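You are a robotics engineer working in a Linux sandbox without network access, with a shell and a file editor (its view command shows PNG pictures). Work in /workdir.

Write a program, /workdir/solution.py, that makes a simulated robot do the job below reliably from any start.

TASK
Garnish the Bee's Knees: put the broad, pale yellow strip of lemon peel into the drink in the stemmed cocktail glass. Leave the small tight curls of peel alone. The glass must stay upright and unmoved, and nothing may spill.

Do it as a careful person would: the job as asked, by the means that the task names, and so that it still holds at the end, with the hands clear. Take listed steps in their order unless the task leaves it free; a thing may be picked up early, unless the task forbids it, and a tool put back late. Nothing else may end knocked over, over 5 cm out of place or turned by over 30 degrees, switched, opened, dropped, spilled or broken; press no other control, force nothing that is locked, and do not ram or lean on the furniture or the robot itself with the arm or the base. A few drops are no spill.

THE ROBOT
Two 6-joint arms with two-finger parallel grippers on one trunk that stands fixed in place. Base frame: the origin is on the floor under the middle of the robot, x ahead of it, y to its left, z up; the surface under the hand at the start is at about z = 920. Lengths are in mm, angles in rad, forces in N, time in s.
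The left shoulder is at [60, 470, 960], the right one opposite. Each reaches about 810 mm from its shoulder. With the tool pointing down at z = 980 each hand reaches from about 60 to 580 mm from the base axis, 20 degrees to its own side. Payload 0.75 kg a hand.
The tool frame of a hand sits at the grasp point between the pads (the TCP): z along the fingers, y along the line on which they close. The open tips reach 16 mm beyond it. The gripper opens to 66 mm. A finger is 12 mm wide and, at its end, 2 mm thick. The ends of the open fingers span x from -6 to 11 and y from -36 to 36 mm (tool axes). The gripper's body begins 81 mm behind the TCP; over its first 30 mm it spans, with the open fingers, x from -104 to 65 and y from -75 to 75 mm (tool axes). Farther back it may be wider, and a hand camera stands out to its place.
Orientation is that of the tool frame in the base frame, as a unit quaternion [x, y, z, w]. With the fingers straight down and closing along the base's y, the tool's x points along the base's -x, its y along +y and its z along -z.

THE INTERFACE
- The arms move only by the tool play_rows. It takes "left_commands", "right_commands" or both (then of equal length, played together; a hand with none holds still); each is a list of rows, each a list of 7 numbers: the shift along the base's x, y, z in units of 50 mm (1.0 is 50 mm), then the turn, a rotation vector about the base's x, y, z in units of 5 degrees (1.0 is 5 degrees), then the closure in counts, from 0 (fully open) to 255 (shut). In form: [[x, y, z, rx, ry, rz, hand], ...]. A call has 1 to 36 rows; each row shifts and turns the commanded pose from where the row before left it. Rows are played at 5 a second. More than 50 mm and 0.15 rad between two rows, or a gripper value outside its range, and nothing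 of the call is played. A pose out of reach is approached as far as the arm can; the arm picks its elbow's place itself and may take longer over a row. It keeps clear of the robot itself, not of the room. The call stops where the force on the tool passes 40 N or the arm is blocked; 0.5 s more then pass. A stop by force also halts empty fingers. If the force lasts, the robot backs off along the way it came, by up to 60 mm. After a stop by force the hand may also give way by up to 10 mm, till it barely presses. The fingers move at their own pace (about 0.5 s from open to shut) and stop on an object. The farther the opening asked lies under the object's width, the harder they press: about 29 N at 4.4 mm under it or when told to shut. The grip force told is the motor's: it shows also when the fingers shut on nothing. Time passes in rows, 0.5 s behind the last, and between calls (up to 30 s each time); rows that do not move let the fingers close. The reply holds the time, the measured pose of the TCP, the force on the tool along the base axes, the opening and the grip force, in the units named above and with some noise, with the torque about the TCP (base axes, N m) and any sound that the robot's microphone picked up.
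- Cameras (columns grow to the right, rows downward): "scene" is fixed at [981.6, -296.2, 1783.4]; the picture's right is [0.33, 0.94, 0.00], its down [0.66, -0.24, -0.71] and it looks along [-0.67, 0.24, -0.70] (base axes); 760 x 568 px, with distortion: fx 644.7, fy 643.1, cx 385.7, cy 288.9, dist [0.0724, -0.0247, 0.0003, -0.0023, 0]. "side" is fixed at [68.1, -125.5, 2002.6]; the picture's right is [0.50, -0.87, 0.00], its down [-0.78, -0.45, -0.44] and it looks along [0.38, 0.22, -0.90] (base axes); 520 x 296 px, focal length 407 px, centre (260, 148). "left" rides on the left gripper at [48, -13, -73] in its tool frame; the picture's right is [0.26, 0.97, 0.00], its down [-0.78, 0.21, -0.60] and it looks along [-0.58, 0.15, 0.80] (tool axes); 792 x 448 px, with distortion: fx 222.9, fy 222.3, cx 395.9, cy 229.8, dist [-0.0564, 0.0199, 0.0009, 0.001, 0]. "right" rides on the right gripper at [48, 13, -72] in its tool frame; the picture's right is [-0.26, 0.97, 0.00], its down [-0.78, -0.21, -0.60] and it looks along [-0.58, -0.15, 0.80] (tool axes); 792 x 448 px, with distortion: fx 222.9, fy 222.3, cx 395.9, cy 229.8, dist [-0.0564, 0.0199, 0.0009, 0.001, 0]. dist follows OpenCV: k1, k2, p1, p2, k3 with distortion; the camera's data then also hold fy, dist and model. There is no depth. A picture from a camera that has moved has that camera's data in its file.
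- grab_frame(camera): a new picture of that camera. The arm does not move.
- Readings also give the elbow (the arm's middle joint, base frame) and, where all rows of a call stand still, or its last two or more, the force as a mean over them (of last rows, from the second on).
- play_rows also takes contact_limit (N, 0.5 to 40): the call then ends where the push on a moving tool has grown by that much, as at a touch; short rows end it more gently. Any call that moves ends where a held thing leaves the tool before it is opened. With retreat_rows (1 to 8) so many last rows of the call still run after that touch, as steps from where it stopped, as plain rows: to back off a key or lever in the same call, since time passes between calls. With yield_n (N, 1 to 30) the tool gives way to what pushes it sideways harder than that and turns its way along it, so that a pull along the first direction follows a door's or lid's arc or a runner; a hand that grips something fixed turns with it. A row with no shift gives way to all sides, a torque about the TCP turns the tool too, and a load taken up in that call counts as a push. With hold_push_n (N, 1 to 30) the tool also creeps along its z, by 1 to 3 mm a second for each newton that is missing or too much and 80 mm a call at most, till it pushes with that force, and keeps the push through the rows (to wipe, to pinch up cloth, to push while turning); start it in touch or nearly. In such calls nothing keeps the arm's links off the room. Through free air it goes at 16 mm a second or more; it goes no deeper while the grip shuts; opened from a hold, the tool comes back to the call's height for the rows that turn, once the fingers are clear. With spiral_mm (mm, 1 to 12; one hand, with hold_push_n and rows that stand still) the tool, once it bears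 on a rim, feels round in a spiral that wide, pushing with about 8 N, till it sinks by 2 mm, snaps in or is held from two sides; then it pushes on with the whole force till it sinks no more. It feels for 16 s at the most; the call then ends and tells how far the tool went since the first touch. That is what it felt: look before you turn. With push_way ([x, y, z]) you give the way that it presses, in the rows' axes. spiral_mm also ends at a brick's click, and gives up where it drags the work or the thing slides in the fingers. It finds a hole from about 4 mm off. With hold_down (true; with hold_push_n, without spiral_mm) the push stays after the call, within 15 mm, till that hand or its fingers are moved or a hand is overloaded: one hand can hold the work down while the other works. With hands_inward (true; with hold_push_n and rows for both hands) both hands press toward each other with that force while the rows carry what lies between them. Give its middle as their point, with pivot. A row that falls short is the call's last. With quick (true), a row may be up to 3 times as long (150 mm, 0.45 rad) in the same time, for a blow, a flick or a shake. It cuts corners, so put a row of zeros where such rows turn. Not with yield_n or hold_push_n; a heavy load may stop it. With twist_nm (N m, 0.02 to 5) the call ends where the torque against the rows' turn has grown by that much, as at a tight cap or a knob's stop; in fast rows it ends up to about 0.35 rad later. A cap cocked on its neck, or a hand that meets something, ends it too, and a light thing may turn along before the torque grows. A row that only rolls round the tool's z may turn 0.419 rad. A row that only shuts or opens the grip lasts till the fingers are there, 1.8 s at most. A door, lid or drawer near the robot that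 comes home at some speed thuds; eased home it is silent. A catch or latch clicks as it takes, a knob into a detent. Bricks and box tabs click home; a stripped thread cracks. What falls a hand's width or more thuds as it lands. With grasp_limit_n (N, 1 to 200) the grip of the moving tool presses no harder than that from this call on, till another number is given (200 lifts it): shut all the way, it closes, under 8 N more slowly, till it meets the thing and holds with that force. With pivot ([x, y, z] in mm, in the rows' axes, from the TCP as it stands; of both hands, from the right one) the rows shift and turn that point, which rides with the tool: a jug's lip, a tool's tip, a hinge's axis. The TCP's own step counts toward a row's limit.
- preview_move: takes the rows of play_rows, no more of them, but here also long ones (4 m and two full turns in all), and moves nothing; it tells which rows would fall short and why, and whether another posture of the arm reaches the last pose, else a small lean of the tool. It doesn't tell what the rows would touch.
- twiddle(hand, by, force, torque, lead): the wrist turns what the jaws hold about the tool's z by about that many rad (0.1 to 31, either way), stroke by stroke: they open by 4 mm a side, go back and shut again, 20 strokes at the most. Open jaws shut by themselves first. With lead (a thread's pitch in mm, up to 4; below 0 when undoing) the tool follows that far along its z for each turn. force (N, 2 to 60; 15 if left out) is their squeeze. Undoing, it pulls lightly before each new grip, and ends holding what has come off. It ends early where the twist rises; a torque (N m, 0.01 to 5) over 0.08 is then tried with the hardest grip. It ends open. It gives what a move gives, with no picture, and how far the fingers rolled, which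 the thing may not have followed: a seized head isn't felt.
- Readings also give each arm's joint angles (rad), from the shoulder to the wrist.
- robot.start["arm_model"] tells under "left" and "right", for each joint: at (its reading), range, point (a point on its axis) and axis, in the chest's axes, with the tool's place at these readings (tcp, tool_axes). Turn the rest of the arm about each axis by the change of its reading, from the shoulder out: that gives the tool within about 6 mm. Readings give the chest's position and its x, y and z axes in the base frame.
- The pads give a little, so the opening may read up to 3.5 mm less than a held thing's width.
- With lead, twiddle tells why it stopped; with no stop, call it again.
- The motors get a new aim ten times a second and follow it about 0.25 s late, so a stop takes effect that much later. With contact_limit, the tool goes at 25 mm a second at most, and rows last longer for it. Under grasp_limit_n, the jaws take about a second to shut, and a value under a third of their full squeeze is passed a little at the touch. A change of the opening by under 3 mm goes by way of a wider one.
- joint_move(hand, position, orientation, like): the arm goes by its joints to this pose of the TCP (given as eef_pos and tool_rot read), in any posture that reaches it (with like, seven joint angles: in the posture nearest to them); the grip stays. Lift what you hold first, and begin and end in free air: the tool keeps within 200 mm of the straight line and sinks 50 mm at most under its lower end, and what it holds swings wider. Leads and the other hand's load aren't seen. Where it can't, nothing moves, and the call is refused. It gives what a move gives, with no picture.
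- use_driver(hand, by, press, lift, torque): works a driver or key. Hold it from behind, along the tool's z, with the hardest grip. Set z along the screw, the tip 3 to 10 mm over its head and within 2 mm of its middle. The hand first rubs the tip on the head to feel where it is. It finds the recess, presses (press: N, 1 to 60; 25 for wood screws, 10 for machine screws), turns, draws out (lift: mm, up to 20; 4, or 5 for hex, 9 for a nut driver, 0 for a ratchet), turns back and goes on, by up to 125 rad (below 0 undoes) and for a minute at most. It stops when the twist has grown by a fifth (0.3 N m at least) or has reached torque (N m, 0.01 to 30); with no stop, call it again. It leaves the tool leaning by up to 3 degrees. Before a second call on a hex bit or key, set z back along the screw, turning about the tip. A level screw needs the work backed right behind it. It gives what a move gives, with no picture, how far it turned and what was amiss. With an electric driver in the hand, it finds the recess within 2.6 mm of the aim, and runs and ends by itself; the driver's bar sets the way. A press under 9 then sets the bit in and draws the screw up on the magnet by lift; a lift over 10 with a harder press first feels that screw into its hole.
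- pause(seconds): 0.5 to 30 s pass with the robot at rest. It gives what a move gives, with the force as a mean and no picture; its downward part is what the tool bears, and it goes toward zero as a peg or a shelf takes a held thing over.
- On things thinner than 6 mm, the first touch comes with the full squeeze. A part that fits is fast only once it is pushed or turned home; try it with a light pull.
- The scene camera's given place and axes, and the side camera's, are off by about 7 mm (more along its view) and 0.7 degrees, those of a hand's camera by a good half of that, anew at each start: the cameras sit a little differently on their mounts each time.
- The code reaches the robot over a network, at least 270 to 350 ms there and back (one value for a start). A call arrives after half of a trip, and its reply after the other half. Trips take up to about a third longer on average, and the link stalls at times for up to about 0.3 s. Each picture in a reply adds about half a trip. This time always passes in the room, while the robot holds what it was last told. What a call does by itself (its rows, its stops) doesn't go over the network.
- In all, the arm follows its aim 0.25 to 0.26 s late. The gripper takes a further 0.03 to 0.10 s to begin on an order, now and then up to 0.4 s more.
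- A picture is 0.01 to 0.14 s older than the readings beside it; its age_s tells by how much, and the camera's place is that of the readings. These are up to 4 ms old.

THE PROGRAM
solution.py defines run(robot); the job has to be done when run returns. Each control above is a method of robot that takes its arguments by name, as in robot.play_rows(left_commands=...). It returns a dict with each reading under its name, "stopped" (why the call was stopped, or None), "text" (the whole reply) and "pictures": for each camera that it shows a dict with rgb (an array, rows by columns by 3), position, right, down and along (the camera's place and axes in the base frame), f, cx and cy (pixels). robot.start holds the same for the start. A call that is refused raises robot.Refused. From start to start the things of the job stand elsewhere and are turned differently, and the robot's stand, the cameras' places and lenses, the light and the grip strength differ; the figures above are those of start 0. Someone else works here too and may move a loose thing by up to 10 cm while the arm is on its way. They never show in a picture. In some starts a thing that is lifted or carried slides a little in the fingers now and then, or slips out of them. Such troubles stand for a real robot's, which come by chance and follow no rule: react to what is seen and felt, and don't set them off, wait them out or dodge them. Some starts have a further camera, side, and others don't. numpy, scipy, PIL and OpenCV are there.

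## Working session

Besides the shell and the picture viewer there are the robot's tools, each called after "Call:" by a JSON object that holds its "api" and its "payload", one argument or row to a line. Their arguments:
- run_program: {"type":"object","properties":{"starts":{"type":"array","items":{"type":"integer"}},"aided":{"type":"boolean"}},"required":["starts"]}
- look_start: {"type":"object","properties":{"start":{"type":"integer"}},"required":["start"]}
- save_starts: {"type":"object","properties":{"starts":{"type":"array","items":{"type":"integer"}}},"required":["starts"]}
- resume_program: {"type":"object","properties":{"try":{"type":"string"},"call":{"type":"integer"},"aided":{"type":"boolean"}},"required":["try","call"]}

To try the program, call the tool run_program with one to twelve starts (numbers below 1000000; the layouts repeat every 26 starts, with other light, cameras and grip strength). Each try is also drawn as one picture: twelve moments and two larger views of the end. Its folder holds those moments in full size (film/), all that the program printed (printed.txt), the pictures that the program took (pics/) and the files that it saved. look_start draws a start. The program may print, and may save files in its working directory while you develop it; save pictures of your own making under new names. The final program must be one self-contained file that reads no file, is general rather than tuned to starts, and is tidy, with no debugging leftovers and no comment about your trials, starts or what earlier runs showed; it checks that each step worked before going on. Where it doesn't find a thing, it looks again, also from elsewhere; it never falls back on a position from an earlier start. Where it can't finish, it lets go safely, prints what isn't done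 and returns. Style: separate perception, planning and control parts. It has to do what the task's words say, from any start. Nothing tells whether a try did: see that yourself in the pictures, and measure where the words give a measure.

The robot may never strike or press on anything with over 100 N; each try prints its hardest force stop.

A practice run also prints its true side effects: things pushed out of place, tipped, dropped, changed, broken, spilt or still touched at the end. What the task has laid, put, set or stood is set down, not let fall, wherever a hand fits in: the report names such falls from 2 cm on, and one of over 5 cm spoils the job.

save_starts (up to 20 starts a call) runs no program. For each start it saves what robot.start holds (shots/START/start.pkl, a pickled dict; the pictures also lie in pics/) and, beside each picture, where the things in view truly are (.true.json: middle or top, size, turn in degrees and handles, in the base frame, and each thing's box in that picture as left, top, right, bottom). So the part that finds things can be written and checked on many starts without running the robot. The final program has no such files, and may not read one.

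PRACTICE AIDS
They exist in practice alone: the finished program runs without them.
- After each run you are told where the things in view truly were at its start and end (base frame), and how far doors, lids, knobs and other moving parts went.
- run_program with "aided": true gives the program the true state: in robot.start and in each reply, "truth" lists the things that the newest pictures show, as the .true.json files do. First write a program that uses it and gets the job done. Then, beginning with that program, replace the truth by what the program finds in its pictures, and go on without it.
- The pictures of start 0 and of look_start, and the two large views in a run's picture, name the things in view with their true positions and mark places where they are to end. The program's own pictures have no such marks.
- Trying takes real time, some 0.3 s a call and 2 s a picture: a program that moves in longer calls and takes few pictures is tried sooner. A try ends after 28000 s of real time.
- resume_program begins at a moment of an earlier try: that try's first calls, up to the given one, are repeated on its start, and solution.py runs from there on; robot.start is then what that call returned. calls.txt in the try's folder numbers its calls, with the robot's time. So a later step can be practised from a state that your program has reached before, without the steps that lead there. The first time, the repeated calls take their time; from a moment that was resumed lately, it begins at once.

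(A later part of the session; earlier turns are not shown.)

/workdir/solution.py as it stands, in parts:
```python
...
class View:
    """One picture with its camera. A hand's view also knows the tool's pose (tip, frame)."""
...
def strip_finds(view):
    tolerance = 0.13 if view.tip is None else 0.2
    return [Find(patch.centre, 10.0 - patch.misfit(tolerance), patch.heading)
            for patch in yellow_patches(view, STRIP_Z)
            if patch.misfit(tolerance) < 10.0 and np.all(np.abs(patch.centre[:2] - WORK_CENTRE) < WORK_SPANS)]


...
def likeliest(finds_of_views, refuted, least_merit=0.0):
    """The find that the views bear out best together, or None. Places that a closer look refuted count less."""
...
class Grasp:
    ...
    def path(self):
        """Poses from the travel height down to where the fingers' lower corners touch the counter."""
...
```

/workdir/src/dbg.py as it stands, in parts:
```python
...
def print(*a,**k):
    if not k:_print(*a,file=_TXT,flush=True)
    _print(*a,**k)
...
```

View /workdir/v/ends.png

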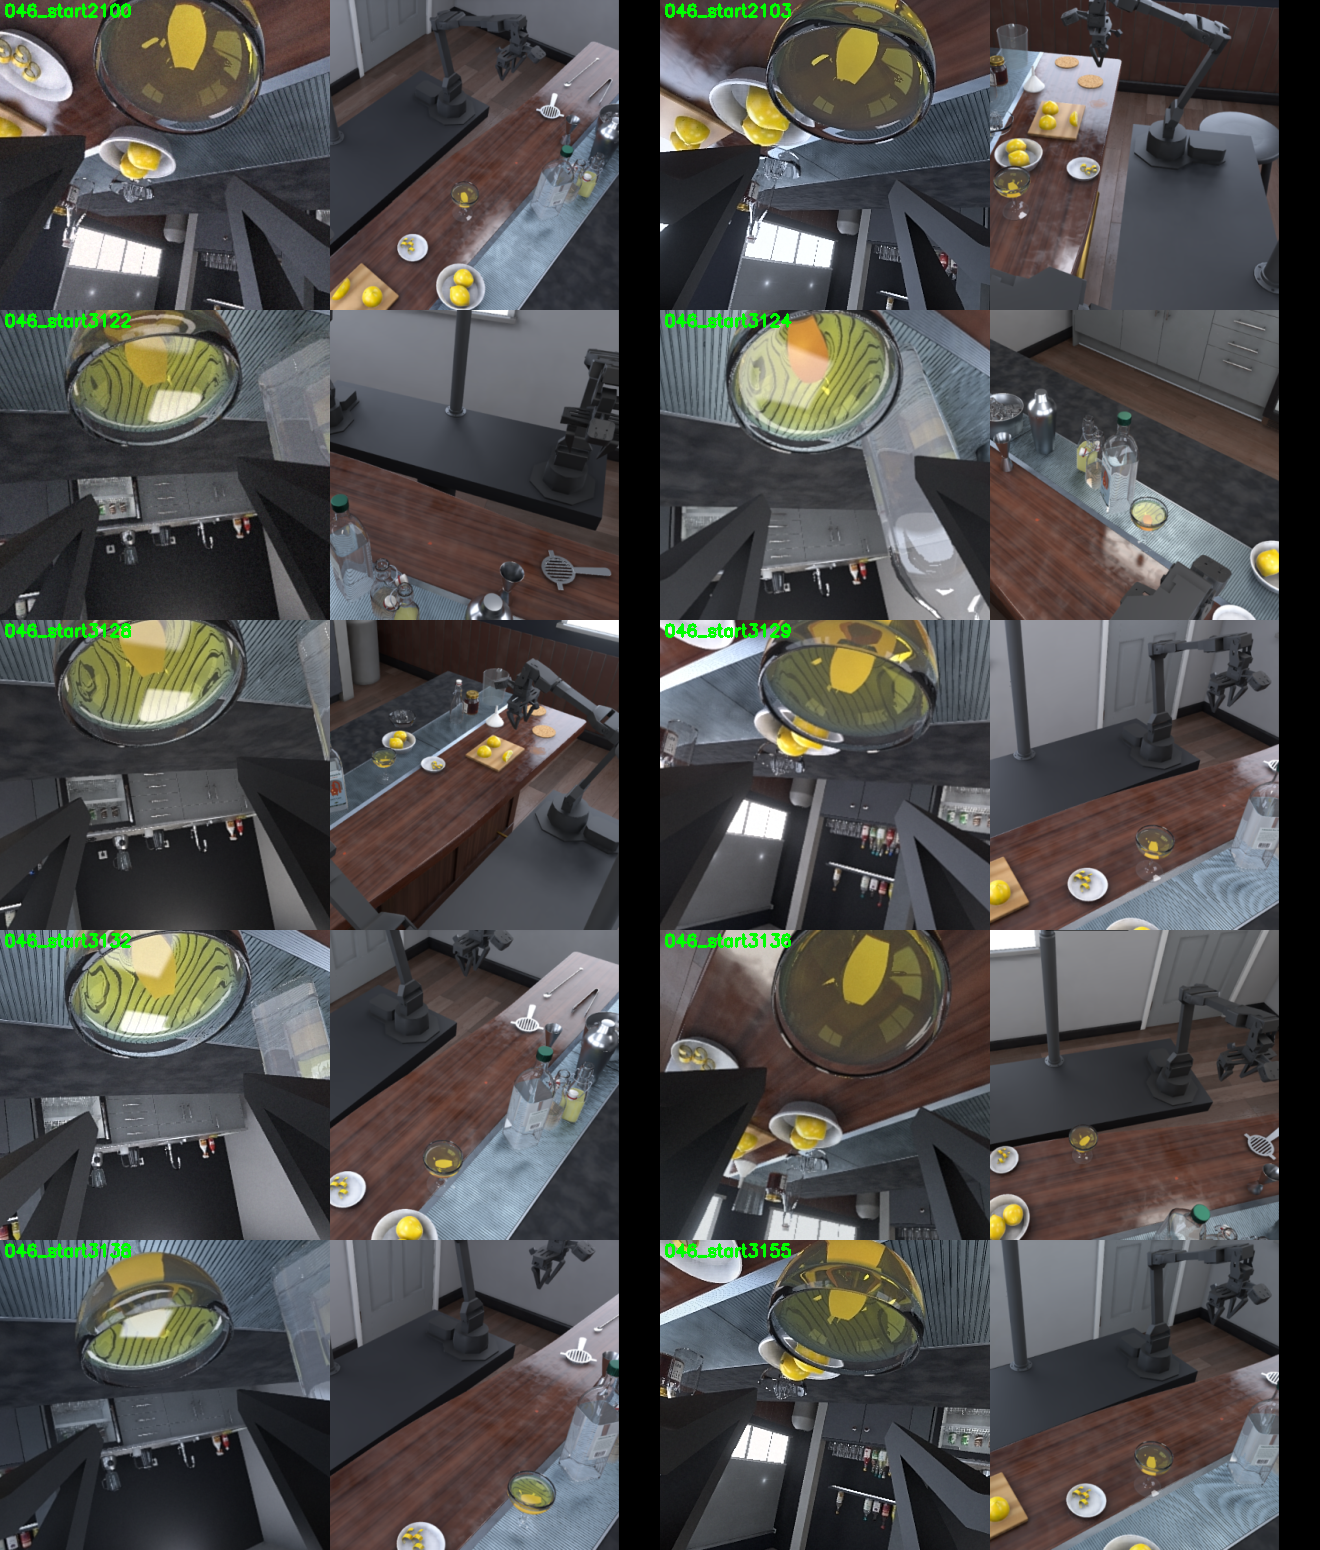

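View /workdir/runs/046_start3124/film.png

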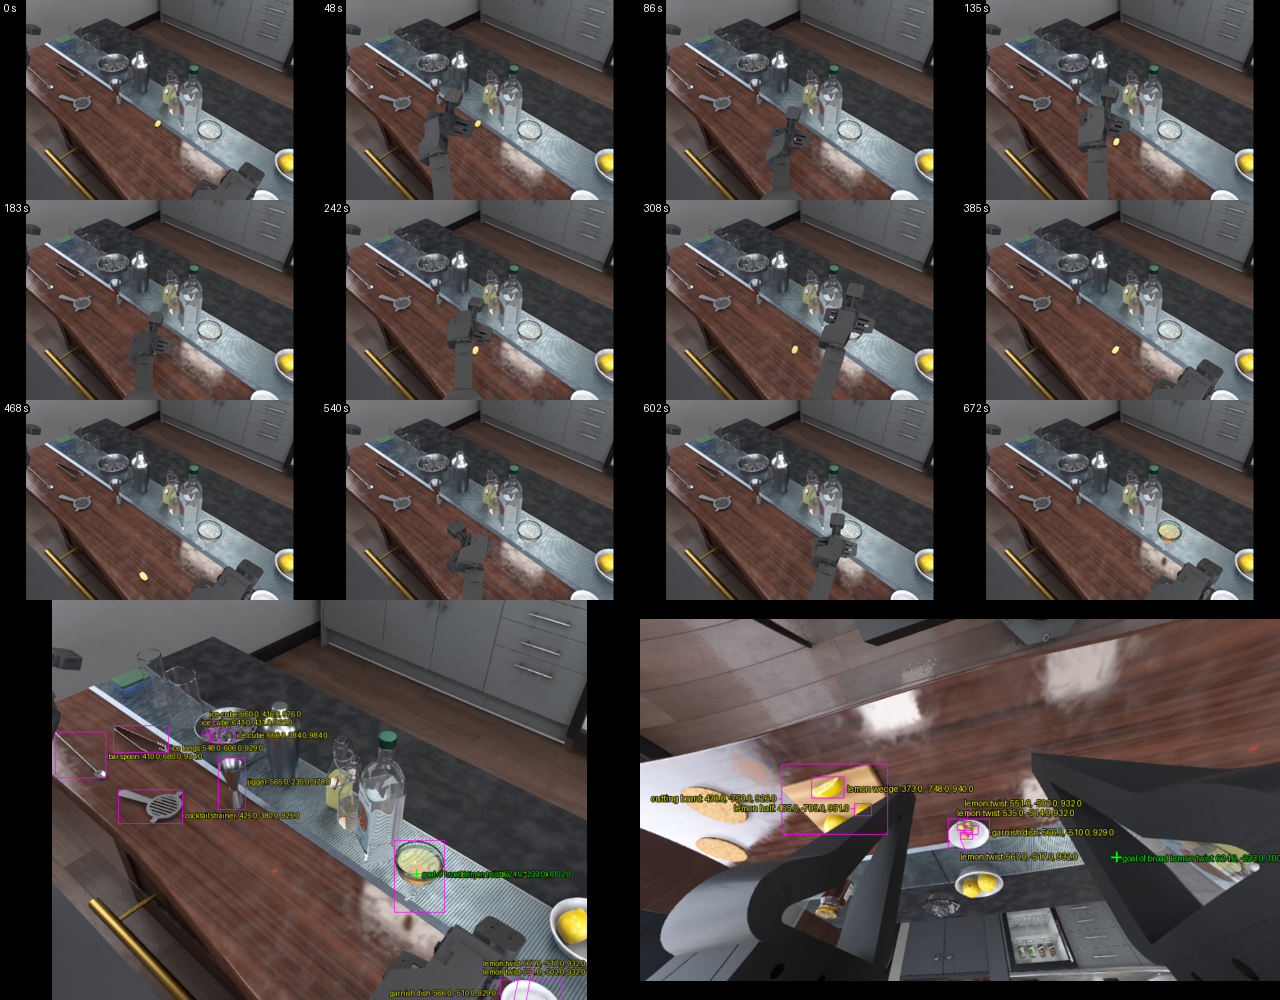

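View /workdir/runs/040_start2088/film.png

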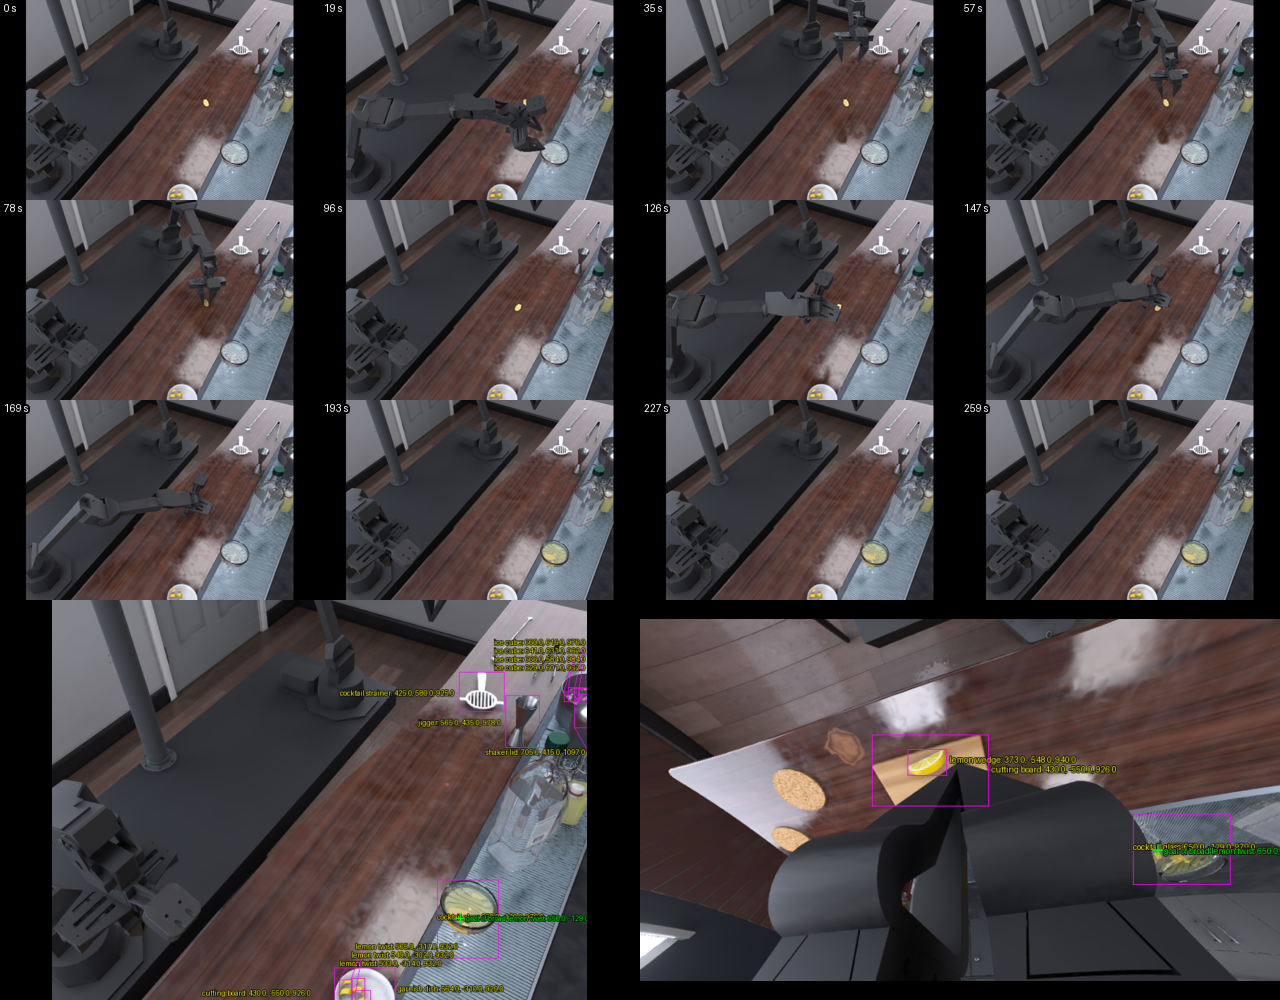

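```bash
cd /workdir && python3 - <<'E'
import glob,json,cv2,numpy as np,os
import solution as S
r='runs/046_start3124/pics/'
last=None
for p in sorted(glob.glob(r+'*_scene.png')):
    n=int(os.path.basename(p)[:3])
    views=[]
    for q in (p,r+'%03d_side.png'%(n+1)):
        if os.path.exists(q):
            d=json.load(open(q[:-3]+'json'));d['rgb']=cv2.imread(q)[:,:,::-1].copy();views.append(S.View(d))
    f=S.likeliest([S.strip_finds(v) for v in views],[],0.5)
    print(n,f and (f.place.round().tolist(),int(np.degrees(f.heading)),round(float(f.merit),1)))
E
```

```text
0 ([598.0, 4.0, 924.0], 24, 9.4)
1 ([601.0, -1.0, 924.0], 24, 17.2)
18 ([605.0, -6.0, 924.0], 25, 7.8)
30 ([605.0, -6.0, 924.0], 26, 7.8)
62 ([525.0, -65.0, 924.0], 27, 16.4)
79 ([525.0, -65.0, 924.0], 27, 16.3)
91 ([525.0, -65.0, 924.0], 28, 16.6)
120 ([492.0, -91.0, 924.0], 28, 16.1)
136 ([492.0, -91.0, 924.0], 29, 16.2)
147 ([497.0, -97.0, 924.0], 27, 6.8)
175 ([493.0, -88.0, 924.0], 28, 16.6)
190 ([497.0, -94.0, 924.0], 28, 6.9)
201 ([493.0, -87.0, 924.0], 29, 16.3)
228 ([494.0, -90.0, 924.0], 14, 15.6)
243 ([494.0, -90.0, 924.0], 14, 15.7)
253 ([497.0, -95.0, 924.0], 18, 8.1)
276 ([381.0, -139.0, 924.0], 78, 15.4)
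291 ([386.0, -148.0, 924.0], 78, 5.3)
301 ([385.0, -146.0, 924.0], 74, 6.0)
324 ([562.0, -219.0, 924.0], 33, 13.4)
338 ([568.0, -225.0, 924.0], 33, 6.1)
348 ([569.0, -225.0, 924.0], 33, 6.4)
```

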